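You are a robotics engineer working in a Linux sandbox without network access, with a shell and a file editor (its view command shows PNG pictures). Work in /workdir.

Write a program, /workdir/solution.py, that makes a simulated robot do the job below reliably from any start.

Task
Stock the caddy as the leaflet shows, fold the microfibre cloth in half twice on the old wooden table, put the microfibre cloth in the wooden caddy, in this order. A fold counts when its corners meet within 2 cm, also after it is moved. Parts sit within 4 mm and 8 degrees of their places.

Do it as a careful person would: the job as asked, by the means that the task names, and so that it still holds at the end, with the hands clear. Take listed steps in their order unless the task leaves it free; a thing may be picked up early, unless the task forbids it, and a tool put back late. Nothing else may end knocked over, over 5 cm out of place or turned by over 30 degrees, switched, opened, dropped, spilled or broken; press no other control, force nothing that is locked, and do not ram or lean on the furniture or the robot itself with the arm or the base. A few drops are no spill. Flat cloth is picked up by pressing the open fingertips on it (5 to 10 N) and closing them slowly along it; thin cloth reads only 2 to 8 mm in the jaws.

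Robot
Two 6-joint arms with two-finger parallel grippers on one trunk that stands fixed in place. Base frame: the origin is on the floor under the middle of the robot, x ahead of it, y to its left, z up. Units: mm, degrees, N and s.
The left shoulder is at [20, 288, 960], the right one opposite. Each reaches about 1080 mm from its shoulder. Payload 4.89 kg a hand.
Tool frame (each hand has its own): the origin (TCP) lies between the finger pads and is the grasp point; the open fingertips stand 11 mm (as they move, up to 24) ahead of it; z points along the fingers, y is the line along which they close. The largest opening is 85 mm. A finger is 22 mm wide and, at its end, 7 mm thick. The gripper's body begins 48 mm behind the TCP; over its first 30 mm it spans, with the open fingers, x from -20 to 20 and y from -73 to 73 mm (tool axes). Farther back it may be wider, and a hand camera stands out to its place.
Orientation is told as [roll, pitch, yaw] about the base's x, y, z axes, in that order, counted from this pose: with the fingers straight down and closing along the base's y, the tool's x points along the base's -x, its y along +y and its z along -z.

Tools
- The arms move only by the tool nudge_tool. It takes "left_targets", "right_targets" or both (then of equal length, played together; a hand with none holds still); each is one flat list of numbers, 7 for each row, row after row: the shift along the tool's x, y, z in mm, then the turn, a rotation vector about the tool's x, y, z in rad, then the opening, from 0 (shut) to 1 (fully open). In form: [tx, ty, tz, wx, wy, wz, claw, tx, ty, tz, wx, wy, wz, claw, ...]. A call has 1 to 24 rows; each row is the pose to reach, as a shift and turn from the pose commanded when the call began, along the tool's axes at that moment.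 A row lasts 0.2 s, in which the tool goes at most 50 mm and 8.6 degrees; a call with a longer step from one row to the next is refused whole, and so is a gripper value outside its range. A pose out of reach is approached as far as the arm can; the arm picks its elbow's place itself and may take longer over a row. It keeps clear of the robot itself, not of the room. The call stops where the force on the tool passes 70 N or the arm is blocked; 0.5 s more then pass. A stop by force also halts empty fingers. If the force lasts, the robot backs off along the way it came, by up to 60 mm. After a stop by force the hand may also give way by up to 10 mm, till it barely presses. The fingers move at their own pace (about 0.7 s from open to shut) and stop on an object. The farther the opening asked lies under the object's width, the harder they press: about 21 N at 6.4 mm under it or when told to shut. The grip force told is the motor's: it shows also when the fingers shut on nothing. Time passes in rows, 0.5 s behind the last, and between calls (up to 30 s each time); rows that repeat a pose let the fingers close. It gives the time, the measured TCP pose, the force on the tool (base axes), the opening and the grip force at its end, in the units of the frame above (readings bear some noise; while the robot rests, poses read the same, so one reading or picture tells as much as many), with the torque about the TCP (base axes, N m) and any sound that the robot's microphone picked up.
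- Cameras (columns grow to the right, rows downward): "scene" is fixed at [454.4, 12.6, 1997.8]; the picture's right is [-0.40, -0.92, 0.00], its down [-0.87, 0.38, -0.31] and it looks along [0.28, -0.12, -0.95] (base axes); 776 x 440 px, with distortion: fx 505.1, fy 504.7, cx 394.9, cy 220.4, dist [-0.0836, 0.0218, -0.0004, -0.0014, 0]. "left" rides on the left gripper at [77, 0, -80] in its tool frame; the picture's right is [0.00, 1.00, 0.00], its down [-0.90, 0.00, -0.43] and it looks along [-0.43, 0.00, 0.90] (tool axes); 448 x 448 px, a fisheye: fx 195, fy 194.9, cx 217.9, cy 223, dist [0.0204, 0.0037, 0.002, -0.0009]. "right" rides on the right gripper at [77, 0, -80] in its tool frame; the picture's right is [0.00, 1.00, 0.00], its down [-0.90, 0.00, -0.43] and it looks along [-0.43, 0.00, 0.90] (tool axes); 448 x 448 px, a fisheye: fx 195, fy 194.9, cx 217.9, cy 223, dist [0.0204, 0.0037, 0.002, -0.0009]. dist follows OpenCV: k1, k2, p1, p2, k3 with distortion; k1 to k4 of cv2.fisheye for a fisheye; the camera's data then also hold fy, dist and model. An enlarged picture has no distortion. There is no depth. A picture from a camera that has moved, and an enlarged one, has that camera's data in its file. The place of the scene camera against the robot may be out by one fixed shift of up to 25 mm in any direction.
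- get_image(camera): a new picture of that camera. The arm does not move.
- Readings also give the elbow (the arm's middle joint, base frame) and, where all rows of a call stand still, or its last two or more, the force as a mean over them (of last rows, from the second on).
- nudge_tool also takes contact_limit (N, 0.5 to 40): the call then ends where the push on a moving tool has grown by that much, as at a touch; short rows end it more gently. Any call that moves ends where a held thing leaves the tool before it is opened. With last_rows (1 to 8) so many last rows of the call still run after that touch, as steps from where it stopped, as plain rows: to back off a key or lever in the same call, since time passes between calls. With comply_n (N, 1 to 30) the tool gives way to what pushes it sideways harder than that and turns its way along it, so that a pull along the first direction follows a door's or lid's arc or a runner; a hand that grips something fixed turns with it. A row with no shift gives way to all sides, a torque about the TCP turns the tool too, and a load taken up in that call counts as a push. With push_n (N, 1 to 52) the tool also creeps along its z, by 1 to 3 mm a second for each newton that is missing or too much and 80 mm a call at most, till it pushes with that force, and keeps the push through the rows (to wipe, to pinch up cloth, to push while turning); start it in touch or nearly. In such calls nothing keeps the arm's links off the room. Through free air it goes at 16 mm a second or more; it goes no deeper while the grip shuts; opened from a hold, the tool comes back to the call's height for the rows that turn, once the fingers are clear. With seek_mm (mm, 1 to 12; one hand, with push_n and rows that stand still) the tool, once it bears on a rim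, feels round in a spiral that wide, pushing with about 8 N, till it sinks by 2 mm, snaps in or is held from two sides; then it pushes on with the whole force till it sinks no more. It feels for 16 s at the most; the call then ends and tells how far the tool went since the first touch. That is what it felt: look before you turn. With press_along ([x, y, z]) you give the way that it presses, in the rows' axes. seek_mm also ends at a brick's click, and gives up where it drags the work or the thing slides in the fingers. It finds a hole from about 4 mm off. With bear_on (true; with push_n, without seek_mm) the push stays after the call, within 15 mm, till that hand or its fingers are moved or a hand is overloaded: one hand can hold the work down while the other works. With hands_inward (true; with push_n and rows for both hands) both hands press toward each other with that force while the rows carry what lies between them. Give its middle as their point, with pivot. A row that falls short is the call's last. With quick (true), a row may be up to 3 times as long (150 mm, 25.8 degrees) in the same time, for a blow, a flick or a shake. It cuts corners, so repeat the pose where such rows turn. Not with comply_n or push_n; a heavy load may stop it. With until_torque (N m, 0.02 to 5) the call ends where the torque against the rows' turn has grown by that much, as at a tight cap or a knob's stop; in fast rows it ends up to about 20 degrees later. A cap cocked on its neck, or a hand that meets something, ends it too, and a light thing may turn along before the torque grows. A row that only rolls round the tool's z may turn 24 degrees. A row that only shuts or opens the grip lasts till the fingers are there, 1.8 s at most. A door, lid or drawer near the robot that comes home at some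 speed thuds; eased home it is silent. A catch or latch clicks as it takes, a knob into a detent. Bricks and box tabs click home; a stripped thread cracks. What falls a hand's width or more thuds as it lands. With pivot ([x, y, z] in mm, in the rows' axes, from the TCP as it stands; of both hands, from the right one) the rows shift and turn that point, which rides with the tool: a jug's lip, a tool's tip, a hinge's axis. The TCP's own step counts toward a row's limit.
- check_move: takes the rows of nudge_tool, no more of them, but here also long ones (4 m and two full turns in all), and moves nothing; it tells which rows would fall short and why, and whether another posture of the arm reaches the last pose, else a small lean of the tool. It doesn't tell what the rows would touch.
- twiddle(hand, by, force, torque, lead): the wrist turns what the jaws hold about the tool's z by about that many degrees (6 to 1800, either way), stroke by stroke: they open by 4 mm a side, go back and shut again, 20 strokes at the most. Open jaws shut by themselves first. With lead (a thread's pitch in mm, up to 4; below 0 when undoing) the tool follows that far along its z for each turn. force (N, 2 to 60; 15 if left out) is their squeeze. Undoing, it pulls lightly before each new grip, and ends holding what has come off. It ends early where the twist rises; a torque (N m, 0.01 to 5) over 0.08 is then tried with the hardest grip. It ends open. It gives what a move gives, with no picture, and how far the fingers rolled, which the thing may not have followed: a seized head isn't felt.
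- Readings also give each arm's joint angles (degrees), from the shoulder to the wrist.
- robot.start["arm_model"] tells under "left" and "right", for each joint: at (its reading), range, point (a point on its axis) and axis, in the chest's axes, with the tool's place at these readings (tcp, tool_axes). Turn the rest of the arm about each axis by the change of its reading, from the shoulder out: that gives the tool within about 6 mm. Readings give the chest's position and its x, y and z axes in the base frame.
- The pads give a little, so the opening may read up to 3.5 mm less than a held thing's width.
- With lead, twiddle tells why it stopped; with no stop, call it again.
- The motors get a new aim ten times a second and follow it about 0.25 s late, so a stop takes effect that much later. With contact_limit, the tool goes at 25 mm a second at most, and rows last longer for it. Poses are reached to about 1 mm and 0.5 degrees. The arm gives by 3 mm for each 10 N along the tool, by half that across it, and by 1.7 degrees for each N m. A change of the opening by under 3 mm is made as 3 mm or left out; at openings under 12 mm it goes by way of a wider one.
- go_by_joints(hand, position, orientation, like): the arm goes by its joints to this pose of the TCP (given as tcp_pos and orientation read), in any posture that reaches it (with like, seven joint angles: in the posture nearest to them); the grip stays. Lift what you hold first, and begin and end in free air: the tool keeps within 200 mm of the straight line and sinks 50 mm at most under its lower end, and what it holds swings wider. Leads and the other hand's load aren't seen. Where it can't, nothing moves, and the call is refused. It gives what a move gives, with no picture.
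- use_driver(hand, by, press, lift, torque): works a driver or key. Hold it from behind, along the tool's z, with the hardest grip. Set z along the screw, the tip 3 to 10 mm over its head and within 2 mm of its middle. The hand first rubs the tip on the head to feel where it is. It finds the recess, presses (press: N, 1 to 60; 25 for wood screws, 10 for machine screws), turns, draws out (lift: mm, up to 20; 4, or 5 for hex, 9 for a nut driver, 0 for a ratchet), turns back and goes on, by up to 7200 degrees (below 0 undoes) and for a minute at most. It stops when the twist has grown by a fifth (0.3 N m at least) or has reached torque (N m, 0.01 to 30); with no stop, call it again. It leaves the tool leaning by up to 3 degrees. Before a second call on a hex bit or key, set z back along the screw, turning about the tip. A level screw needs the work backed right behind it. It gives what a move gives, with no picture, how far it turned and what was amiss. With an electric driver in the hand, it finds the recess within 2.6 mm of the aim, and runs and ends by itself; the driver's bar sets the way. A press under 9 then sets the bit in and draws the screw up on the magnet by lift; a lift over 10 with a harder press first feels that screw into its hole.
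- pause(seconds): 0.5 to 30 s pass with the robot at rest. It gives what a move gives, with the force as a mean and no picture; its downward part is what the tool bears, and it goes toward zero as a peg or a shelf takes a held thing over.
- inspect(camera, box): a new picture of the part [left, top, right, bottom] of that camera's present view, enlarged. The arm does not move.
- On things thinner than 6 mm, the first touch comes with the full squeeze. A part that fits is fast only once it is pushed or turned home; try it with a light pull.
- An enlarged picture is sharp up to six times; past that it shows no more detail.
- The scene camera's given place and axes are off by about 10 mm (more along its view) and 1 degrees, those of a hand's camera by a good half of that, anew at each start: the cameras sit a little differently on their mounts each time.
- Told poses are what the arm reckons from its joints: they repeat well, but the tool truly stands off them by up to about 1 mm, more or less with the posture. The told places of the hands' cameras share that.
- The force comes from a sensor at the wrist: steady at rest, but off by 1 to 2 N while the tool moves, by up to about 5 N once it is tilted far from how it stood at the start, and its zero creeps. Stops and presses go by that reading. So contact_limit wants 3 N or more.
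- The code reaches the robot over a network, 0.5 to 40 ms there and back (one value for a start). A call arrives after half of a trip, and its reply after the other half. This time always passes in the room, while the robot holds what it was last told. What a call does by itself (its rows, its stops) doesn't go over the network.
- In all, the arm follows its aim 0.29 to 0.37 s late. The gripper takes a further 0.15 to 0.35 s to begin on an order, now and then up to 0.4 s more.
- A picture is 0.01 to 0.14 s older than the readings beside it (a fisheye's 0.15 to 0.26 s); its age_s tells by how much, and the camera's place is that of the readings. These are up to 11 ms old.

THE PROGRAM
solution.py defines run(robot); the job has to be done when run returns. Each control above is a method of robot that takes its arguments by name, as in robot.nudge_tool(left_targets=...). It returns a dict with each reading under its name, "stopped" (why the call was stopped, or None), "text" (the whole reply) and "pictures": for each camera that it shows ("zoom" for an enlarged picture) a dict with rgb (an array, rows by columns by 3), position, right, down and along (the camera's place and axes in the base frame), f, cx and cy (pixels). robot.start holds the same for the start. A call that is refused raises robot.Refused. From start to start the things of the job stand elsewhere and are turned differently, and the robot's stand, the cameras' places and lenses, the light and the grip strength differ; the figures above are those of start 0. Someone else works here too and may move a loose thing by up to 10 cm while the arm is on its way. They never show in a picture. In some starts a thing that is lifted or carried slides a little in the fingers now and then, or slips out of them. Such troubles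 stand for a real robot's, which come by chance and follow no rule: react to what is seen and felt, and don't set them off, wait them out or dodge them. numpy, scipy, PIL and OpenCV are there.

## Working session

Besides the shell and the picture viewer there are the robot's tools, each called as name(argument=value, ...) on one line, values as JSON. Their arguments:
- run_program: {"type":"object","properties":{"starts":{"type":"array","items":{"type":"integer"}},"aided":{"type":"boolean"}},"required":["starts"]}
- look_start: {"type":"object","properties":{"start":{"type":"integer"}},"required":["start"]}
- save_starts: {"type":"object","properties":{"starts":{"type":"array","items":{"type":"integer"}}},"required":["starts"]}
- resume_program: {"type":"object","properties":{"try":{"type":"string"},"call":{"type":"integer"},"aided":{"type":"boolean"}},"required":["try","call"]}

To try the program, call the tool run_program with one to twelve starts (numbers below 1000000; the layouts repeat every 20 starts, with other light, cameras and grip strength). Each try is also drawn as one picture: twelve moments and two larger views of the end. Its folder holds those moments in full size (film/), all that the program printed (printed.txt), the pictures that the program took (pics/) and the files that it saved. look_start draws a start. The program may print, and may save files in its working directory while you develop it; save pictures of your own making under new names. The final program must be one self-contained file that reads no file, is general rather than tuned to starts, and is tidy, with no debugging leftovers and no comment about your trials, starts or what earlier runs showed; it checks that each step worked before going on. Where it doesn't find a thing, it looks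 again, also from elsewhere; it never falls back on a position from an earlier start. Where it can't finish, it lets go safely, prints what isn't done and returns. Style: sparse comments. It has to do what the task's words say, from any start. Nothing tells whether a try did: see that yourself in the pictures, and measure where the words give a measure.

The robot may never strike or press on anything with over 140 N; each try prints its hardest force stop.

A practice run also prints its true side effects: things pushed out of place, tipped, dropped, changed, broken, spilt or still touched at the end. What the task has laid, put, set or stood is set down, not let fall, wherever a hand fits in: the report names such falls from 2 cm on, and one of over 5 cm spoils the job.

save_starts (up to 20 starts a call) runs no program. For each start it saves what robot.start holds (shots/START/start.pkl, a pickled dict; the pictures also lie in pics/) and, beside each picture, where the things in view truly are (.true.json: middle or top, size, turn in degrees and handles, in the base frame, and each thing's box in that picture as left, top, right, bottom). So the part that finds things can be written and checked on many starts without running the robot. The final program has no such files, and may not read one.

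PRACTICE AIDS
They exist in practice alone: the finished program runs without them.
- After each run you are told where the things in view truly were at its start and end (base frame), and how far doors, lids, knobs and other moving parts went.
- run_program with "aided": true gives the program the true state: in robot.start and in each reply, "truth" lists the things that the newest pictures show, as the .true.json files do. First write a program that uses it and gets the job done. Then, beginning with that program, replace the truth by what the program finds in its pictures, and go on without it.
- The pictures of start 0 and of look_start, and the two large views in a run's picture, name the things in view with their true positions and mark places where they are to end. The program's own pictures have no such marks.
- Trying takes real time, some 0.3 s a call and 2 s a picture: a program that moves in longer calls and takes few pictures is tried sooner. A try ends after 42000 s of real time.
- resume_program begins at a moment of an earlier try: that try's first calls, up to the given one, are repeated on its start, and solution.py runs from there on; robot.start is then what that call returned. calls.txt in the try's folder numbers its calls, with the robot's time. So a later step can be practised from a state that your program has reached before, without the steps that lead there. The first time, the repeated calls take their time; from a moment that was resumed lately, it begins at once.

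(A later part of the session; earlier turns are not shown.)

```bash
cd /workdir && ls dev && cat dev/mk.sh && wc -l dev/*.py
```

```text
base.py
bench.py
body.py
cam.py
cl.py
dbg.py
e1.py
e10.py
e11.py
e12.py
e13.py
e2.py
e3.py
e4.py
e5.py
e6.py
e7.py
e8.py
e9.py
ed.py
fix.pkl
fold.py
geo.py
grid.py
head.py
items.py
lib.py
logm.py
main.py
mk.sh
mont.py
opt.py
rep.py
scene.py
see.py
spy.py
stock.py
t_fold.py
t_held.py
t_held2.py
t_leaf.py
t_plan.py
t_plan2.py
#!/bin/bash
cd /workdir/dev; for f in "$@"; do cat $f.py; done > ../solution.py; cd ..; python -m pyflakes solution.py 2>/dev/null | head; python -c "import solution"
    89 dev/base.py
   103 dev/bench.py
    95 dev/body.py
    31 dev/cam.py
    71 dev/cl.py
    56 dev/dbg.py
    37 dev/e1.py
    18 dev/e10.py
    11 dev/e11.py
    12 dev/e12.py
    41 dev/e13.py
    29 dev/e2.py
    27 dev/e3.py
    13 dev/e4.py
    29 dev/e5.py
     6 dev/e6.py
    10 dev/e7.py
    52 dev/e8.py
    70 dev/e9.py
     4 dev/ed.py
   209 dev/fold.py
   151 dev/geo.py
    14 dev/grid.py
    97 dev/head.py
   209 dev/items.py
    23 dev/lib.py
    11 dev/logm.py
    21 dev/main.py
    20 dev/mont.py
     1 dev/opt.py
    18 dev/rep.py
   112 dev/scene.py
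   240 dev/see.py
    47 dev/spy.py
   293 dev/stock.py
    20 dev/t_fold.py
     9 dev/t_held.py
    16 dev/t_held2.py
    12 dev/t_leaf.py
    35 dev/t_plan.py
    24 dev/t_plan2.py
  2386 total
```

```bash
cd /workdir && cat dev/fold.py dev/main.py dev/e12.py dev/e13.py dev/opt.py dev/spy.py
```

```text
# Where each hand pinches, from the middle of the ridge that the two raise, and its turn.
IN_LINE = {'left': ([125, 0, 0], 0), 'right': ([-125, 0, 0], 0)}
ABREAST = {'left': ([0, 60, 0], -90), 'right': ([0, -60, 0], 90)}
# The cloth as it lies flat, folded once and folded twice, and how it is pinched then.
Stage = namedtuple('Stage', 'size thickness grips opening')
OPEN, STRIP, PACK = STAGES = (Stage((318, 318), 6, IN_LINE, 0.5), Stage((322, 158), 12, ABREAST, 0.6),
                              Stage((162, 162), 24, ABREAST, 0.6))


def hand_poses(grips, p, yaw):
    return {h: (p + turn(yaw) @ offset, tool(yaw + twist)) for h, (offset, twist) in grips.items()}


def ridge(cloth, stage):
    """The middle and the turn of the line to pinch. The offsets allow for the layers' sliding as they are laid."""
    _, near_right, far_right, far_left = cloth.corners
    if stage is OPEN:
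        p, yaw = cloth.middle + cloth.frame @ [0, -TUNE['d1'], 0], cloth.yaw + TUNE['r1']
    elif stage is STRIP:
        yaw = heading(far_right - near_right)
        p, yaw = (near_right + far_right) / 2 + turn(yaw) @ [-TUNE['d2'], 76, 0], yaw + TUNE['r2']
    else:
        yaw = heading(far_left - far_right) - 90
        p = (far_left + far_right) / 2 + turn(yaw) @ [-TUNE['d3'], 0, 0]
    return at(p, TABLE + stage.thickness + tips(85 * stage.opening) + 1), yaw


class Folder:
    """Folds the cloth and lays it in the caddy, with both hands. Lifted by a line across it, the cloth hangs
    in two halves, which stay together as it is drawn down to one side."""

    def __init__(self, bench):
        self.bench, self.body = bench, bench.body
        self.near = self.grips = self.seen = None

    def find(self):
        """The cloth as it lies, seen whole from above, and its stage."""
        bench, body = self.bench, self.body
        if self.near is None:
            self.near = bench.caddy.top + [0, 300, 0]
        for dx, dy, yaw in ((0, 0, 0), (0, 0, 0), (0, 0, 30), (0, 150, 0), (60, -200, -30), (-60, -400, 0), (0, 0, 0)):
            target, R = at(self.near, TABLE) + [dx, dy, 0], tool(yaw)
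            body.go({'right': (*leaned('right', target + 415 * UP - R @ body.lens['position'], R, target), 1)}, hold=2)
            view = body.look()
            bench.follow_caddy(view)
            outline, plain = find_cloth(view, target, bench.things())
            if outline is not None:
                cloth = Patch(outline)
                note('cloth', plain, cloth.middle, cloth.yaw, cloth.sides, cloth.area / cloth.size.prod(), cloth=cloth)
                self.near = cloth.middle
                if plain > 0.97 and apart(cloth.middle, target) < 60:
                    stage = min(STAGES, key=lambda s: np.abs(cloth.size - s.size).max())
                    if np.abs(cloth.size - stage.size).max() > 30 or cloth.area < 0.85 * cloth.size.prod():
                        raise Failed('the cloth does not lie as it should')
                    return cloth, stage
        raise Failed('the cloth is nowhere to be seen whole')

    def in_place(self, cloth, stage):
        """Tells whether a new picture shows the cloth's outline where it was."""
        view, things = self.body.look(), [self.body.left_hand(), self.bench.caddy, *self.bench.things()]
        rim = cloth.outline[::6] * [1, 1, 0]
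        out = unit(rim - at(cloth.middle, 0))
        inner, outer = (np.array([rim + d * out + z * UP for z in (TABLE, TABLE + stage.thickness + 4)]) for d in (-5, 7))
        seen = (view.sees(inner, things) & view.sees(outer, things)).all(0)
        agrees = (view.shows('blue', inner).max(0) > 0.5) & (view.shows('blue', outer).min(0) < 0.5)
        note('in place', seen.sum(), agrees[seen].mean())
        return agrees[seen].sum() >= 0.7 * seen.sum()

    def drag(self, cloth, stage, shift):
        """Slides the cloth by the fingertips of one hand, set near its leading edge."""
        body, rim = self.body, cloth.outline - cloth.middle
        p = at(cloth.middle + 0.7 * rim[(unit(rim) @ unit(shift)).argmax()], TABLE + stage.thickness + tips(60) + 1)
        hand = max(HANDS, key=lambda h: posture(h, p, tool())[0])
        R = tool((heading(shift) + 90) % 180 - 90)
        note('drag', hand, p, shift)
        if hand == 'left':
            body.go({'right': (body.pos('right') - [0, 300, 0],)})
        body.go({hand: (*leaned(hand, at(p, 950), R), 0.7)}, {hand: (p + 30 * UP, R)})
        body.go({hand: (p,)}, contact_limit=8)
        body.still({hand: [0.7] * 3}, push_n=5)
        body.go({hand: (body.pos(hand) + shift,)}, step=8, push_n=5)
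        body.go({hand: leaned(hand, at(body.pos(hand), 950), R)})
        body.go({'left': PARK})
        self.near = cloth.middle + shift

    def take(self, cloth, stage):
        """Pinches the cloth with both hands; returns the middle and the turn of the ridge."""
        body, (p, yaw) = self.body, ridge(cloth, stage)
        poses = hand_poses(stage.grips, p, yaw)
        inward = at([self.bench.edge + 200, 190] - p[:2], 0)
        for share in np.linspace(0, 1, 11):
            if all(reachable(h, q + share * inward + 40 * UP, R, 20 if share else 5) for h, (q, R) in poses.items()):
                break
        if share:
            self.drag(cloth, stage, share * inward)
            raise Retry('the cloth lay out of reach')
        for h in ('right', 'left'):
            q, R = poses[h]
            body.go({h: (*leaned(h, at(q, 980) + OUTWARD[h], R), stage.opening)})
        self.grips = stage.grips
        body.go({h: leaned(h, at(q, 900), R) for h, (q, R) in poses.items()},
                {h: (q + 30 * UP, R) for h, (q, R) in poses.items()})
        body.go(poses, hold=1, contact_limit=15)
        if not self.in_place(cloth, stage):
            raise Retry('the cloth was moved')
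        self.pinch(stage.opening)
        return p, yaw

    def pinch(self, opening):
        """Presses the fingertips on the cloth and closes them slowly along it."""
        body, rows = self.body, [opening] * 3 + list(np.linspace(opening, 0, 12))
        for _ in range(4):
            if not body.still({h: rows + [0] * 5 for h in HANDS}, push_n=7):
                break
            rows = list(np.arange(min(map(body.width, HANDS)) / 85, 0, -opening / 11))
        note('pinch', *[(body.width(h), body.read[h + '_finger_force'], body.pos(h)[2].item()) for h in HANDS])
        self.check_hold()

    def check_hold(self):
        if not all(2 < self.body.width(h) < 26 for h in HANDS):
            raise Retry('the fingers do not hold the cloth')

    def carry(self, path, step):
        """Takes the ridge through places (x, y, z, turn)."""
        for *p, yaw in path:
            stop = {h: leaned(h, *pose) for h, pose in hand_poses(self.grips, np.array(p), yaw).items()}
            for _ in range(3):
                stopped = self.body.go(stop, step=step)
                self.check_hold()
                if not stopped:
                    break
            self.near = np.array(p)

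    def let_go(self):
        body, self.grips = self.body, None
        body.still({h: [max(claw, body.claw[h]) for claw in (0.1, 0.2, 0.3, 0.4, 0.4, 0.4)] for h in HANDS})
        body.go({h: leaned(h, at(body.pos(h), 920), body.rot(h)) for h in HANDS}, step=25)
        body.go({h: leaned(h, at(body.pos(h), 980) + OUTWARD[h], body.rot(h)) for h in HANDS})
        body.go({'left': PARK})

    def set_down(self):
        """Lays what still hangs from the hands on the table, and lets go."""
        body = self.body
        if self.grips:
            p = (body.pos('left') + body.pos('right')) / 2
            if p[2] > 810:
                x, y = self.bench.edge + 200, self.bench.caddy.cloud()[:, 1].max() + 190
                body.go(*({h: leaned(h, *pose) for h, pose in hand_poses(self.grips, q, 0).items()}
                          for q in (at(p, 975), np.array([x - 150, y, 975]), np.array([x, y, 810]))), step=20)
                self.near = np.array([x - 80, y, TABLE])
            self.let_go()

    def fold_once(self, p, yaw):
        x = self.bench.edge + 211
        y = max(self.bench.caddy.cloud()[:, 1].max() + 70, min(100, p[1] + 10))
        self.carry([((p[0] + x) / 2, (p[1] + y) / 2, 930, yaw / 2), (x, y - 35, 932, 0)], 15)
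        self.carry([(x, y + 10, 915, 0), (x, y + 150, 782, 0), (x, y + 160, 782, 0)], 18)
        self.near -= [0, 70, 0]

    def fold_again(self, p, yaw):
        """The hanging halves are drawn over the table's edge, which keeps them taut."""
        x, y = self.bench.edge, p[1]
        self.carry([(p[0] - 20, y, 940, yaw), (x - 24, y, 945, 0)], 20)
        self.carry([(x - 24, y, 850, 0), (x + 31, y, 805, 0), (x + 71, y, 797, 0), (x + 201, y, 792, 0)], 16)
        self.near -= [60, 0, 0]

    def caddy_stays(self, caddy):
        hanging = Boxes(self.near, caddy.frame, [[[-120, -90, -190], [25, 90, 0]]])
        self.bench.follow_caddy(self.body.look(), [self.body.left_hand(), hanging])
        return np.linalg.norm((self.bench.caddy.pose - caddy.pose) * [1, 1, 2, 0]) < 10

    def stow(self, p, yaw):
        """The folded cloth hangs by its spine and is drawn over the caddy's near wall."""
        self.carry([(p[0] - 60, p[1], 945, yaw), (p[0] - 110, p[1] - 20, 975, yaw)], 20)
        for _ in range(4):
            caddy = self.bench.caddy
            x = min((self.bench.edge - 24 - caddy.top[0]) / caddy.frame[0, 0], -205)
            for leg, step in (([(x, 975)], 25), ([(x, 870), (x + 50, 830)], 18), ([(-114, 822)], 18),
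                              ([(-54, 802), (TUNE['s'], 798)], 12)):
                self.carry([(*caddy.point(s, 0, z), caddy.pose[2] + TUNE['r4']) for s, z in leg], step)
                if not self.caddy_stays(caddy):
                    self.carry([(*at(self.near, 975), caddy.pose[2])], 20)
                    break
            else:
                self.near = caddy.point(-55, 0, FLOOR)
                return
        raise Failed('the caddy does not keep still')

    def bring_to(self, folds):
        """Works on the cloth till a picture shows that many folds; one more stands for its lying in the caddy."""
        trouble = 'the cloth did not stay as it was laid'
        for _ in range(7):
            if self.seen is None:
                self.seen = self.find()
            cloth, stage = self.seen
            inside = (self.bench.caddy.ground(0.85 * cloth.corners + 0.15 * cloth.middle) == FLOOR).all()
            if STAGES.index(stage) + (stage is PACK and inside) >= folds:
                return
            self.seen = None
            try:
                (self.fold_once, self.fold_again, self.stow)[STAGES.index(stage)](*self.take(cloth, stage))
                self.let_go()
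            except Retry as error:
                note('RETRY', error)
                trouble = error
                self.set_down()
        raise Failed(trouble)


def run(robot):
    bench = Bench(Body(robot))
    stocker, folder = Stocker(bench), Folder(bench)
    steps = [('finding the things', bench.survey),
             *((f'putting the {kind.name} in its hole', partial(stocker.stock, kind)) for kind in KINDS),
             ('checking the stocked caddy', stocker.check),
             ('the first fold', partial(folder.bring_to, 1)),
             ('the second fold', partial(folder.bring_to, 2)),
             ('putting the cloth in the caddy', partial(folder.bring_to, 3))]
    for i, (name, step) in enumerate(steps):
        try:
            step()
        except (Failed, robot.Refused) as error:
            print(f'Stopped at {name}: {error}. Not done:', ', '.join(name for name, _ in steps[i:]))
            with suppress(robot.Refused):
                stocker.set_down()
                folder.set_down()
            return
    print('Done: the caddy is stocked, and the cloth lies in it, folded twice.')
TUNE=dict(d1=5.5,r1=0.5,d2=4,r2=-0.4,d3=22,r4=1.5,s=-12)
_run=run; _B=Bench
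class Bench(_B):
    def __init__(s,b): super().__init__(b); BENCH.append(s)
BENCH=[]
if not STOCK: Stocker.stock=lambda s,k:None; Stocker.check=lambda s:None
def run(robot):
    t0=time.process_time()
    try: _run(Spy(robot)); print(corners())
    except Exception: say(traceback.format_exc()); print(traceback.format_exc()[-300:])
    say('cpu',time.process_time()-t0)
    dump(fix=BENCH[0].body.fix,pose=BENCH[0].caddy.pose,tune=TUNE)
TUNE=dict(d1=3.7,r1=0.5,d2=5,r2=-0.4,d3=22,r4=1.5,s=-12)
VAR=[(.6,3,0,0),(.6,3,0,1),(.6,3,12,1),(.5,3,14,1),(.6,3,12,0),(.42,3,20,1)]
ORDER={(730,-178):0,(631,-246):1,(668,-184):2,(690,-135):3,(678,-143):4,(722,-184):5,(632,-157):6,(647,-142):7,(634,-137):8,(648,-145):9,(654,-130):10,(641,-94):11}
def own(body):
    for cam in ('right','left','scene'):
        t=[t for t in body.robot.get_image(camera=cam)['truth'] if 'cloth' in t['name']]
        if t: return np.array(t[0]['own_corners'])[[2,3,0,1]]
def rel(c,k): return ' '.join('%d,%d'%tuple(q[k]) for q in c-c[1])
def mx(c): return int(np.linalg.norm((c[:,None]-c[None])[...,:2],axis=2).max())
def spine(f,cloth,v):
    body=f.body; op,gap,tilt,anchor=v; w=85*op
    _,nr,fr,fl=cloth.corners; yaw=heading(fl-fr)-90
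    S=turn(yaw)@turn(tilt,[0,1,0]); d=S[:,0]
    near=at((fl+fr)/2+turn(yaw)@[gap-w*np.cos(np.radians(tilt)),0,0],TABLE+25)
    p=near+d*w/2+tips(w)*S[:,2]
    poses={h:(p+S@o,S@tool(t)) for h,(o,t) in ABREAST.items()}
    for h in ('right','left'):
        q,R=poses[h]; body.go({h:(*leaned(h,at(q,960)+OUTWARD[h],R),op)})
    body.go({h:leaned(h,at(q,880),R) for h,(q,R) in poses.items()},{h:(q+30*UP,R) for h,(q,R) in poses.items()})
    body.go(poses,step=12); f.grips=ABREAST
    claws=[op]*3+list(np.linspace(op,0,12))+[0]*5
    st=body.play({h:[(body.pos(h)-anchor*d*(w-max(85*c,13))/2,body.rot(h),c) for c in claws] for h in HANDS},push_n=7)
    for _ in range(3):
        if st: st=body.still({h:list(np.arange(min(map(body.width,HANDS))/85,0,-op/11))+[0]*5 for h in HANDS},push_n=7)
    return p,yaw
def run(robot):
    robot=Spy(robot); bench=Bench(Body(robot)); body=bench.body
    try:
        bench.survey(); f=Folder(bench); f.bring_to(2)
        k=min(ORDER.items(),key=lambda i:apart(i[0],bench.caddy.top))[1]
        cloth=f.seen[0]; c0=own(body)
        for j in range(4):
            i=(k+j*(1+4*(k//6)))%6
            p,yaw=spine(f,cloth,VAR[i]); w=[round(body.width(h)) for h in HANDS]; c1=own(body)
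            x,y=bench.edge,p[1]
            f.carry([(p[0]-60,y,945,yaw),(x-24,y,945,0)],20); c2=own(body)
            f.carry([(x-24,y,850,0),(x+31,y,805,0),(x+71,y,797,0),(x+201,y,792,0)],18); f.near-=[60,0,0]
            f.let_go(); cloth,_=f.find(); c3=own(body)
            say('TRIAL',i,j,k,w,'drawn',(c1-c0)[:,0].astype(int),'hang',(c2[1,2]-c2[:,2]).astype(int),'|',rel(c0,slice(2)),'>',rel(c3,slice(2)),'max',mx(c0),mx(c3)); c0=c3
    except Exception: say(traceback.format_exc()); print(traceback.format_exc()[-200:])
    dump(fix=body.fix,pose=bench.caddy.pose)
STOCK=True

# ---- development only ----
import pickle, time, traceback
np.set_printoptions(precision=1, suppress=True, linewidth=200)
LOG=[]; TT={}; TAG=['']; OUT=[]; CLOCK=[0]; NCALL=[0]
def say(*a):
    OUT.append(f'{NCALL[0]:3d} {CLOCK[0]:5.0f} '+' '.join(f'{x:.2f}' if isinstance(x,(float,np.floating)) else str(x) for x in a))
def true_of(kind):
    return ([t for (n,top),t in TT.items() if not top and n.endswith(kind.name)]+[None])[0]
def corners():
    t=TT.get(('microfibre cloth',False))
    if not t: return ''
    c=np.array(t['own_corners']); c=c[np.argsort(c[:,2])]; D=np.linalg.norm((c[:,None]-c[None])[...,:2],axis=2)
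    return ' '.join('%d,%d,%d'%tuple(q) for q in c)+' max%d'%D.max()
def note(*a,thing=None,caddy=None,cloth=None):
    a=list(a)
    if cloth is not None: a+=['\n        seen',' '.join('%d,%d'%tuple(q[:2].round()) for q in cloth.corners),'\n        true',corners()]
    if thing is not None:
        t=true_of(thing.kind); a+=[thing.middle,'tilt',round(float(np.degrees(np.arccos(np.clip(thing.axis[2],-1,1)))),1)]
        if t: a+=['err',thing.middle-t['centre'],t['tilt']]
    if caddy is not None:
        t=TT.get(('wooden caddy',False)); a+=[caddy]
        if t: a+=['err',caddy[:3]-[*t['centre'][:2],t['yaw']+90]]
    if LOG: LOG[-1].setdefault('notes',[]).append(list(map(str,a[:3]))); LOG[-1]['tag']=LOG[-1]['tag'] or ' '.join(map(str,a[:2]))
    say(*a)
class Spy:
    def __init__(s, robot):
        s.r=robot; s.start=robot.start; s.Refused=robot.Refused; s.last=dict(robot.start); s.note(robot.start)
    def note(s, r):
        CLOCK[0]=r.get('clock',CLOCK[0])
        for t in r.get('truth') or []:
            k=t['name'],'top' in t; old=TT.get(k); TT[k]=t
            if old and 'cloth' not in t['name'] and 'centre' in t and old['centre'][2]<812 and t['centre'][2]<812 and np.linalg.norm(np.subtract(old['centre'],t['centre']))>4: say('   TRUTH moved',t['name'],old['centre'],t['centre'],t.get('tilt'))
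        if 'clock' in r and 'right_tcp_pos' in r: s.last=r
        if r.get('stopped') and 'as much as was asked' not in r['stopped']: say('   STOP', r['stopped'][:110], r.get('right_tcp_pos'))
        for k in r:
            if 'heard' in k or 'reach' in k: say('   ', k, r[k])
    def __getattr__(s, name):
        def call(**kw):
            r=getattr(s.r,name)(**kw); NCALL[0]+=1; s.note(r)
            if name in('get_image','inspect'):
                L=s.last; o=L['right_orientation']
                LOG.append(dict(tag=TAG[0],t=L['clock'],n=NCALL[0],pic=next(iter(r['pictures'].values())),p=np.array(L['right_tcp_pos']),R=tool(o[2],o[1],o[0]),w=L['right_gripper_width'],truth=r.get('truth'),left=(L['left_tcp_pos'],L['left_orientation'])))
            return r
        return call
def dump(**kw):
    TT.update(kw); pickle.dump((LOG,TT),open('log.pkl','wb')); open('notes.txt','w').write('\n'.join(OUT)+'\n')
```

```bash
cd /workdir && cat dev/head.py dev/geo.py dev/body.py dev/bench.py
```

```text
"""Stock the caddy as its leaflet shows, fold the cloth in half twice and lay it in the caddy."""
from collections import namedtuple
from contextlib import suppress
from functools import partial

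import cv2
import numpy as np
from scipy.ndimage import gaussian_filter1d, maximum_filter
from scipy.optimize import least_squares
from scipy.sparse import coo_matrix
from scipy.sparse.csgraph import dijkstra
from scipy.spatial.distance import cdist
from scipy.spatial.transform import Rotation as Rot

HANDS = ('left', 'right')
BASES = {'left': np.array([60.0, 420.0, 960.0]), 'right': np.array([60.0, -420.0, 960.0])}
OUTWARD = {'left': np.array([0.0, 130.0, 0.0]), 'right': np.array([0.0, -130.0, 0.0])}
UP = np.array([0.0, 0.0, 1.0])
TABLE = 750.0
RIM, FLOOR = TABLE + 30, TABLE + 6
LIFT = 20.0
ABOVE_ALL = TABLE + 140

# In the leaflet's order. hole: x, y, radius in the caddy's frame (x toward the holes).
# parts: stacked cylinders (from, to, radius, colour). hold: height and width where it is gripped.
Kind = namedtuple('Kind', 'name hole hold parts')
KINDS = [
    Kind('screw jar', (120, -58, 28), (44, 56),
         ((1.5, 27.5, 27, 'orange'), (27.5, 49, 27.2, 'any'), (49, 52, 26, 'orange'), (52, 59, 28, 'orange'),
          (59, 61, 26.5, 'orange'))),
    Kind('grease tub', (122, 58, 24), (40, 48),
         ((1.5, 44, 23, 'green'), (44, 50, 24, 'green'), (50, 52, 22.5, 'green'))),
    Kind('cleaner can', (76, 0, 20), (76, 38),
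         ((1.5, 87, 19, 'blue'), (87, 90, 17, 'blue'), (90, 109, 18, 'white'), (109, 112, 15.6, 'white'))),
    Kind('oil bottle', (69, -76, 16), (52, 30),
         ((1.5, 68, 15, 'yellow'), (68, 79.5, 7.7, 'red'), (79.5, 90, 3.6, 'red'), (90, 102, 1.8, 'red'))),
    Kind('torch', (138, 1, 14), (99, 31),
         ((1.5, 94, 13, 'black'), (94, 116, 15.5, 'black'), (116, 117.5, 13, 'white'))),
    Kind('brush', (69, 76, 12), (51, 22),
         ((1.5, 61, 11, 'red'), (61, 75.5, 10.3, 'any'), (75.5, 87, 10.5, 'grey'), (87, 96, 11.5, 'grey'),
          (96, 107, 8.7, 'grey'))),
]
# Hue rises from the first figure to the second and falls from the third to the fourth; then saturation's rise.
HUES = {'red': (-20, -8, 12, 17, (0.3, 0.5)), 'orange': (8, 13, 23, 28, (0.2, 0.45)),
        'yellow': (34, 39, 54, 64, (0.52, 0.66)), 'green': (70, 100, 165, 185, (0.08, 0.2)),
        'blue': (192, 206, 235, 255, (0.14, 0.3))}


class Failed(Exception):
    """The job can't go on."""


class Retry(Exception):
    """This attempt at a step came to nothing."""


def unit(v):
    v = np.asarray(v, float)
    return v / np.maximum(np.linalg.norm(v, axis=-1, keepdims=True), 1e-9)


def at(p, z):
    return np.array([p[0], p[1], z], float)


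def apart(P, q):
    """Level distance."""
    return np.linalg.norm(np.asarray(P)[..., :2] - np.asarray(q)[..., :2], axis=-1)


def turn(deg, axis=UP):
    return Rot.from_rotvec(unit(axis) * np.radians(deg)).as_matrix()


def tool(yaw=0.0, pitch=0.0, roll=0.0):
    return Rot.from_euler('xyz', [roll, pitch, yaw], degrees=True).as_matrix() @ np.diag([-1.0, 1.0, -1.0])


def rotvec(R):
    return Rot.from_matrix(R).as_rotvec()


def heading(v):
    return float(np.degrees(np.arctan2(v[1], v[0])))


def ramp(x, a, b):
    return np.clip((x - a) / (b - a), 0, 1)


def grid(*axes):
    return np.stack(np.meshgrid(*axes, indexing='ij'), -1).astype(float)


def ring(n):
    a = np.linspace(0, 2 * np.pi, n, endpoint=False)
    return np.c_[np.cos(a), np.sin(a), np.zeros(n)]


def tips(width):
    """How far the fingertips stand ahead of the TCP."""
    return float(np.interp(width, [0, 21, 42, 64, 85], [24, 24, 22.1, 17.7, 10.7]))


def hand_boxes(width):
    """Fingers, links, body, wrist and camera as boxes in the tool's frame."""
    w, t = width / 2, tips(width)
    return np.array([[[-12, w, t - 38], [12, w + 8, t]],
                     [[-12, -w - 8, t - 38], [12, -w, t]],
                     [[-20, w + 1, -48], [20, w + 29, t - 36]],
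                     [[-20, -w - 29, -48], [20, -w - 1, t - 36]],
                     [[-20, -73, -78], [20, 73, -48]],
                     [[-38, -65, -110], [38, 65, -78]],
                     [[-54, -45, -290], [45, 45, -78]],
                     [[38, -26, -120], [102, 26, -58]]], float)


def underhang(R, width):
    """How far the hand reaches below the TCP."""
    boxes = hand_boxes(width)
    return -np.minimum(boxes[:, 0] * R[2], boxes[:, 1] * R[2]).sum(1).min()


def wrist(hand, p, R):
    """The two joints behind the hand, the link that leads on from them and the normal of the arm's plane."""
    side = 1 if hand == 'left' else -1
    w = p - 242 * R[:, 2] - BASES[hand]
    a = np.arctan2(w[..., 1], w[..., 0]) + side * np.arcsin(134 / np.maximum(np.hypot(w[..., 0], w[..., 1]), 134))
    across = np.stack([-np.sin(a), np.cos(a), 0 * a], -1)
    link = unit(np.cross(R[:, 2], across))
    return BASES[hand] + w - 100 * link + np.array([0 * across, 134 * side * across]), link, across


def posture(hand, p, R):
    """The arm's spare reach, its wrist roll and its wrist bend (degrees) at a pose of the TCP."""
    joints, link, across = wrist(hand, p, R)
    arm = joints[1] - BASES[hand]
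    spare = np.minimum(817 - np.linalg.norm(arm, axis=-1), (arm * np.cross(across, UP)).sum(-1) - 130)
    return spare, np.degrees(np.arctan2(link @ R[:, 1], -link @ R[:, 0])), np.degrees(np.arccos(across @ R[:, 2]))


def reachable(hand, p, R, spare=6):
    left, roll, bend = posture(hand, p, R)
    return (left > spare) & (np.abs(roll) < 164 + 8 * (spare < 4)) & (np.abs(bend - 90) < 62 + 4 * (spare < 4))


def leaned(hand, p, R, pivot=None):
    """The pose, tipped about a point (the fingertips) toward the arm's base as far as it takes to be in reach."""
    pivot = p + tips(0) * R[:, 2] if pivot is None else pivot
    for angle in range(0, 37, 2):
        S = turn(angle, np.cross(UP, BASES[hand] - p))
        if reachable(hand, pivot + S @ (p - pivot), S @ R):
            break
    return pivot + S @ (p - pivot), S @ R


def clearance(p, R, width, points):
    """Least distance, up to 40, of the right hand and wrist from the points and from just under the table's top."""
    joints = wrist('right', p, R)[0]
    least = min(40.0, p[2] - underhang(R, width) - TABLE + 8, joints[:, 2].min() - 62 - TABLE,
                cdist(joints, points).min() - 62)
    q = (points - p) @ R
    q = q[(np.abs(q[:, 0] - 24) < 120) & (np.abs(q[:, 1]) < 115) & (q[:, 2] < 65)]
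    boxes = hand_boxes(width)
    d = np.abs(q[:, None] - boxes.mean(1)) - (boxes[:, 1] - boxes[:, 0]) / 2
    return (np.linalg.norm(np.maximum(d, 0), axis=2) + np.minimum(d.max(2), 0)).min(initial=least)


def way(hand, p0, R0, p1, R1):
    """A straight move that turns about the upright the way the wrist allows: pose(t), length, angle."""
    q = Rot.from_matrix(R1 @ R0.T).as_quat()
    twist = (np.degrees(2 * np.arctan2(q[2], q[3])) + 180) % 360 - 180
    wanted = posture(hand, p0, R0)[1] - posture(hand, p1, R1)[1]
    twist += 360 * np.round((wanted - twist) / 360)
    lean = rotvec(R0.T @ turn(-twist) @ R1)
    shift = np.asarray(p1, float) - p0

    def pose(t):
        return p0 + t * shift, turn(t * twist) @ R0 @ Rot.from_rotvec(t * lean).as_matrix()

    return pose, np.linalg.norm(shift), abs(twist) + np.degrees(np.linalg.norm(lean))


def hand_cloud(width):
    return np.vstack([grid(*(np.linspace(a, b, int((b - a) / 9) + 2) for a, b in box.T)).reshape(-1, 3)
                      for box in hand_boxes(width)])


def lowest_levels(tops, cell, shape):
    """For each cell of a height map, the least height of the shape's origin that keeps it on top."""
    shape = shape[np.argsort(shape[:, 2])]
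    offsets, first = np.unique(np.round(shape[:, :2] / cell).astype(int), axis=0, return_index=True)
    pad = np.abs(offsets).max()
    padded, levels = np.pad(tops, pad), np.zeros_like(tops)
    for (i, j), z in zip(offsets + pad, shape[first, 2]):
        np.maximum(levels, padded[i:i + tops.shape[0], j:j + tops.shape[1]] - np.float32(z), out=levels)
    return levels


def cheapest_path(costs, heights, start, end):
    """The indices of the cheapest path through a grid of (turn, x, y); climbing counts as way."""
    index = np.arange(costs.size).reshape(costs.shape)
    cuts = {-1: (slice(1, None), slice(None, -1)), 0: (slice(None), slice(None)), 1: (slice(None, -1), slice(1, None))}
    weights, rows, columns = [], [], []
    for step in ((1, 0, 0), (0, 1, 0), (0, 0, 1), (0, 1, 1), (0, 1, -1)):
        a, b = zip(*(cuts[s] for s in step))
        weight = (costs[a] + costs[b]) * (np.linalg.norm(step) + np.abs(heights[a] - heights[b]))
        for values, part in ((weights, weight), (rows, index[a]), (columns, index[b])):
            values.append(part[np.isfinite(weight)])
    graph = coo_matrix((np.concatenate(weights), (np.concatenate(rows), np.concatenate(columns))), (costs.size,) * 2)
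    before = dijkstra(graph.tocsr(), False, index[end], True)[1]
    path = [index[start]]
    while before[path[-1]] >= 0:
        path.append(before[path[-1]])
    return np.unravel_index(path, costs.shape) if path[-1] == index[end] else None


def route(start, end, shape, points, ground, margin, nearest):
    """Poses that take a shape in the right hand from start to above end, low over the ground and round the points."""
    (p0, R0), (p1, R1) = start, end
    pose, _, angle = way('right', p0, R0, p1, R1)
    poses = [pose(t) for t in np.linspace(0, 1, int(angle / 10) + 2)]
    cell, low, high = max(4, margin / 2), np.minimum(p0, p1), np.maximum(p0, p1)
    cells = grid(*(np.arange(a - 300, b + 300, cell) for a, b in zip(low[:2], high[:2])), [0])[:, :, 0]

    def index(P):
        return tuple(np.clip(np.round((P - cells[0, 0])[..., :2] / cell), 0, np.array(cells.shape[:2]) - 1).astype(int).T)

    tops, k = ground(cells).astype('f4'), 2 * int(margin / cell) + 1
    under = cv2.erode(tops, np.ones((7, 7), 'u1'))
    np.maximum.at(tops, index(points), points[:, 2])
    tops = cv2.dilate(tops, cv2.getStructuringElement(cv2.MORPH_ELLIPSE, (k, k)))
    allowed = ((cells >= [min(low[0] - cell, max(nearest, low[0] - 150)), low[1] - 15, 0]) & (cells <= high + 120)).all(-1)
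    levels, costs = np.zeros((2, len(poses), *tops.shape), 'f4')
    ball = 62 * unit(grid(np.arange(-8, 9), np.arange(-8, 9), [-4]).reshape(-1, 3))
    for i, (p, R) in enumerate(poses):
        joints = [joint - p + ball for joint in wrist('right', p, R)[0]]
        levels[i] = lowest_levels(tops, cell, np.vstack([shape @ R.T, *joints])) + LIFT
        bottom = levels[i] + (shape @ R[2]).min()
        ok = allowed & (bottom < ABOVE_ALL + 25)
        ok[ok] = reachable('right', cells[ok] + np.outer(levels[i][ok], UP), R, 2)
        costs[i] = np.where(ok, 1 + (bottom - under) / 6, np.inf)
    path = cheapest_path(costs, levels / cell, (0, *index(p0)), (len(poses) - 1, *index(p1)))
    if path is None:
        return None
    places = np.vstack([p0, cells[path[1:]][1:-1], p1])
    heights = maximum_filter(levels[path], 5, mode='nearest')
    return [(at(places[i], heights[i]), poses[path[0][i]][1]) for i in [*range(0, len(heights) - 1, 2), -1]]


PARK = (420, 520, 1080), tool(), 1


class Body:
    """The two arms and the right hand's camera."""

    def __init__(self, robot):
        self.robot = robot
        self.read = dict(robot.start)
        self.claw = {h: min(1.0, self.width(h) / 85) for h in HANDS}
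        self.fix = np.zeros(6)
        pic, p, R = robot.start['pictures']['right'], self.pos('right'), self.rot('right')
        self.lens = dict(pic, **{k: R.T @ pic[k] for k in ('right', 'down', 'along')},
                         position=R.T @ (pic['position'] - p))

    def pos(self, h):
        return np.array(self.read[h + '_tcp_pos'], float)

    def rot(self, h):
        roll, pitch, yaw = self.read[h + '_orientation']
        return tool(yaw, pitch, roll)

    def width(self, h):
        return self.read[h + '_gripper_width']

    def nudge(self, **args):
        """Returns why the call ended early, or None."""
        reply = self.robot.nudge_tool(**args)
        self.read.update(reply)
        return reply['stopped'] or next((key for key in reply if 'out of reach' in key), None)

    def play(self, paths, **options):
        """paths: for each hand a list of (position, rotation, opening)."""
        bases = {h: (self.pos(h), self.rot(h)) for h in paths}
        for i in range(0, len(next(iter(paths.values()))), 24):
            args = {}
            for h, path in paths.items():
                (p0, R0), rows = bases[h], path[i:i + 24]
                args[h + '_targets'] = [float(v) for p, R, claw in rows
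                                        for v in (*(p - p0) @ R0, *rotvec(R0.T @ R), np.clip(claw, 0, 1))]
                bases[h], self.claw[h] = rows[-1][:2], rows[-1][2]
            stopped = self.nudge(**args, **options)
            if stopped:
                return stopped
        return None

    def go(self, *stops, step=42.0, hold=0, **options):
        """Each stop gives (position, rotation, opening) for the hands that move; what is None or left out stays."""
        paths = {h: [(self.pos(h), self.rot(h), self.claw[h])] for h in stops[0]}
        for stop in stops:
            ways, count = {}, 1
            for h, path in paths.items():
                p, R, claw = (old if new is None else new for old, new in zip(path[-1], (*stop[h], None, None)))
                pose, length, angle = way(h, *path[-1][:2], p, R)
                ways[h] = pose, claw
                count = max(count, int(np.ceil(max(length / step, angle / 7.8))))
            for h, (pose, claw) in ways.items():
                paths[h] += [(*pose(t), claw) for t in np.arange(1, count + 1) / count]
        return self.play({h: path[1:] + path[-1:] * hold for h, path in paths.items()}, **options)

    def still(self, claws, **options):
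        for h, rows in claws.items():
            self.claw[h] = rows[-1]
        return self.nudge(**{h + '_targets': [float(v) for claw in rows for v in (0, 0, 0, 0, 0, 0, claw)]
                             for h, rows in claws.items()}, **options)

    def view_from(self, p, R, width):
        """What the right hand's camera would cover with the hand at this pose."""
        pic = dict(self.lens, **{k: R @ self.lens[k] for k in ('right', 'down', 'along')},
                   position=p + R @ self.lens['position'])
        return View(pic, self.fix, (p, R, width))

    def left_hand(self):
        return Boxes(self.pos('left'), self.rot('left'), hand_boxes(self.width('left')))

    def look(self, points=None):
        """A picture from the right hand, enlarged round the points where the lens allows."""
        hand = self.pos('right'), self.rot('right'), self.width('right')
        if points is not None:
            view = self.view_from(*hand)
            uv = view.project(points)
            middle, half = (uv.min(0) + uv.max(0)) / 2, max(np.ptp(uv, axis=0).max() / 2 + 8, 45)
            if half < 125 and np.linalg.norm(np.abs(middle - view.c) + half) < 215:
                box = [float(v) for v in (*(middle - half), *(middle + half))]
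                return View(self.robot.inspect(camera='right', box=box)['pictures']['zoom'], self.fix, hand)
        return View(self.robot.get_image(camera='right')['pictures']['right'], self.fix, hand)

    def look_from(self, eye, R):
        p = np.array(eye, float) - R @ self.lens['position']
        while not reachable('right', p, R, 15) and p[0] > 450:
            p -= 15 * unit(at(p - BASES['right'], 0))
        self.go({'right': (p, R, 1)}, hold=2)
        return self.look()


class Bench:
    """What stands where on the table, kept up to date from the pictures."""

    def __init__(self, body):
        self.body = body
        self.loose, self.filled = {}, []
        self.caddy = self.leaflet = self.edge = None

    def things(self, but=None):
        return [t for t in [*self.loose.values(), *map(self.caddy.seated, self.filled)] if t.kind is not but]

    def obstacles(self, but=None):
        return np.vstack([self.leaflet] + [t.cloud() for t in self.things(but)])

    def places(self):
        return {None: self.caddy.top, **{t.kind: t.middle for t in self.things()}}

    def changed(self, places):
        return any(kind not in places or np.linalg.norm(p - places[kind]) > 7 for kind, p in self.places().items())

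    def survey(self):
        """Finds the caddy, learns from it how the camera truly sits, and then finds the rest."""
        body = self.body
        body.go({'left': PARK})
        for eye in ((690, -250, 1170), (640, -90, 1170), (760, -300, 1150), (600, -200, 1120)):
            body.fix = np.zeros(6)
            views = [body.look_from(eye, tool())]
            pose, rating = find_caddy(views[0], eye, 300, loose=True)
            if rating < 0.4:
                continue
            for dx, dy, z, yaw, pitch in ((60, -170, 1050, 0, 0), (40, -80, 1070, 80, 0), (-10, -40, 1040, 140, -15),
                                          (40, 60, 1040, -80, 0), (-90, 100, 1110, 10, -25)):
                views.append(body.look_from((pose[0] + dx, pose[1] + dy, z), tool(yaw, pitch)))
            poses = [find_caddy(view, pose, 30, height=pose[3], loose=True)[0] for view in views]
            body.fix, pose, agree = calibrate(views, poses)
            self.caddy = Caddy(pose)
            foot, yaw, seen = find_leaflet([views[0], views[-1]], at(pose, TABLE))
            self.leaflet = leaflet_cloud(foot, yaw)
            self.edge, sharp = find_edge(views, self.caddy)
            note('survey', body.fix / MOUNT, pose, agree, seen, sharp)
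            if agree > 0.7 and abs(pose[3] - RIM) < 4 and seen > 0.25 and sharp > 0.35:
                for kind in KINDS:
                    self.locate(views, kind, at(pose, 0) + [60, -120, 0], 380, 0.2)
                return
        raise Failed('the caddy, the leaflet and the table could not be made out')

    def locate(self, views, kind, near, span, least, stood=True):
        """Looks for an item within span of a point, in any posture, and notes where it is."""
        others, seat = [self.caddy, *self.things(kind)], self.caddy.seated(kind)
        steps = np.arange(-span, span + 1, 5)
        spots = grid(near[0] + steps, near[1] + steps, [0]).reshape(-1, 3)
        spots = spots[spots[:, 0] > self.edge]
        spots[:, 2] = self.caddy.ground(spots)
        marks = spots[:, None] + grid([-12, 0, 12], [-12, 0, 12], [12, 35]).reshape(-1, 3)
        hint = np.mean([(view.shows(kind.parts[0][3], marks) * view.inside(view.project(marks))).max(1)
                        for view in views], 0)
        spots = spots[(hint > 0.3) | (apart(spots, near) < 20)]
        guesses = [(spots[apart(spots, seat.foot) > 7], UP), (seat.foot[None], UP)]
        thing, rating = best_thing(views, kind, guesses, STANDING, others)
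        if rating < (least if stood else 0.65):
            guesses = fallen(kind, spots[np.round(spots[:, :2].sum(1) / 5) % 2 == 0], self.caddy.ground)
            other, better = best_thing(views, kind, guesses, FREE, others, keep=40)
            if better > max(rating + 0.05, 0.33):
                thing, rating = other, better
        note('locate', kind.name, len(views), span, rating, thing=thing)
        if rating < least:
            return False
        self.forget(kind)
        if thing.stands and apart(thing.foot, seat.foot) < 7:
            self.filled.append(kind)
        else:
            self.loose[kind] = thing
        return True

    def forget(self, kind):
        self.loose.pop(kind, None)
        self.filled = [other for other in self.filled if other is not kind]

    def follow_caddy(self, view, held=()):
        """Finds the caddy anew, in case it was moved; tells whether the picture shows it."""
        things = [*self.loose.values(), *held]
        pose, rating = fit_caddy(view, self.caddy.pose, self.filled, [*self.things(), *held])
        if rating < 0.8:
            other = find_caddy(view, pose, 130, self.filled, things, pose[3])[0]
            other, better = fit_caddy(view, other, self.filled, things + [*map(Caddy(other).seated, self.filled)])
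            if better > max(rating + 0.12, 0.66):
                pose, rating = other, better
        note('caddy', rating, caddy=pose)
        if rating > 0.6:
            self.caddy = Caddy(pose)
        return rating > 0.6

    def follow_things(self, view, but=None, held=()):
        """Looks for the loose items near the hand that are no longer where they were."""
        for kind, thing in list(self.loose.items()):
            others = [self.caddy, *self.things(kind), *held]
            spine = thing.foot + np.outer([0.1, 0.5, 0.9], thing.axis) * thing.length
            if kind is not but and np.linalg.norm(thing.middle - view.eye) < 380 and view.sees(spine, others).all():
                match = colour_match([view], kind, thing.foot[None], thing.axis, others)[0]
                if match * edge_match(view, thing, others) < 0.2:
                    self.locate([view], kind, thing.middle, 130, 0.42)
```

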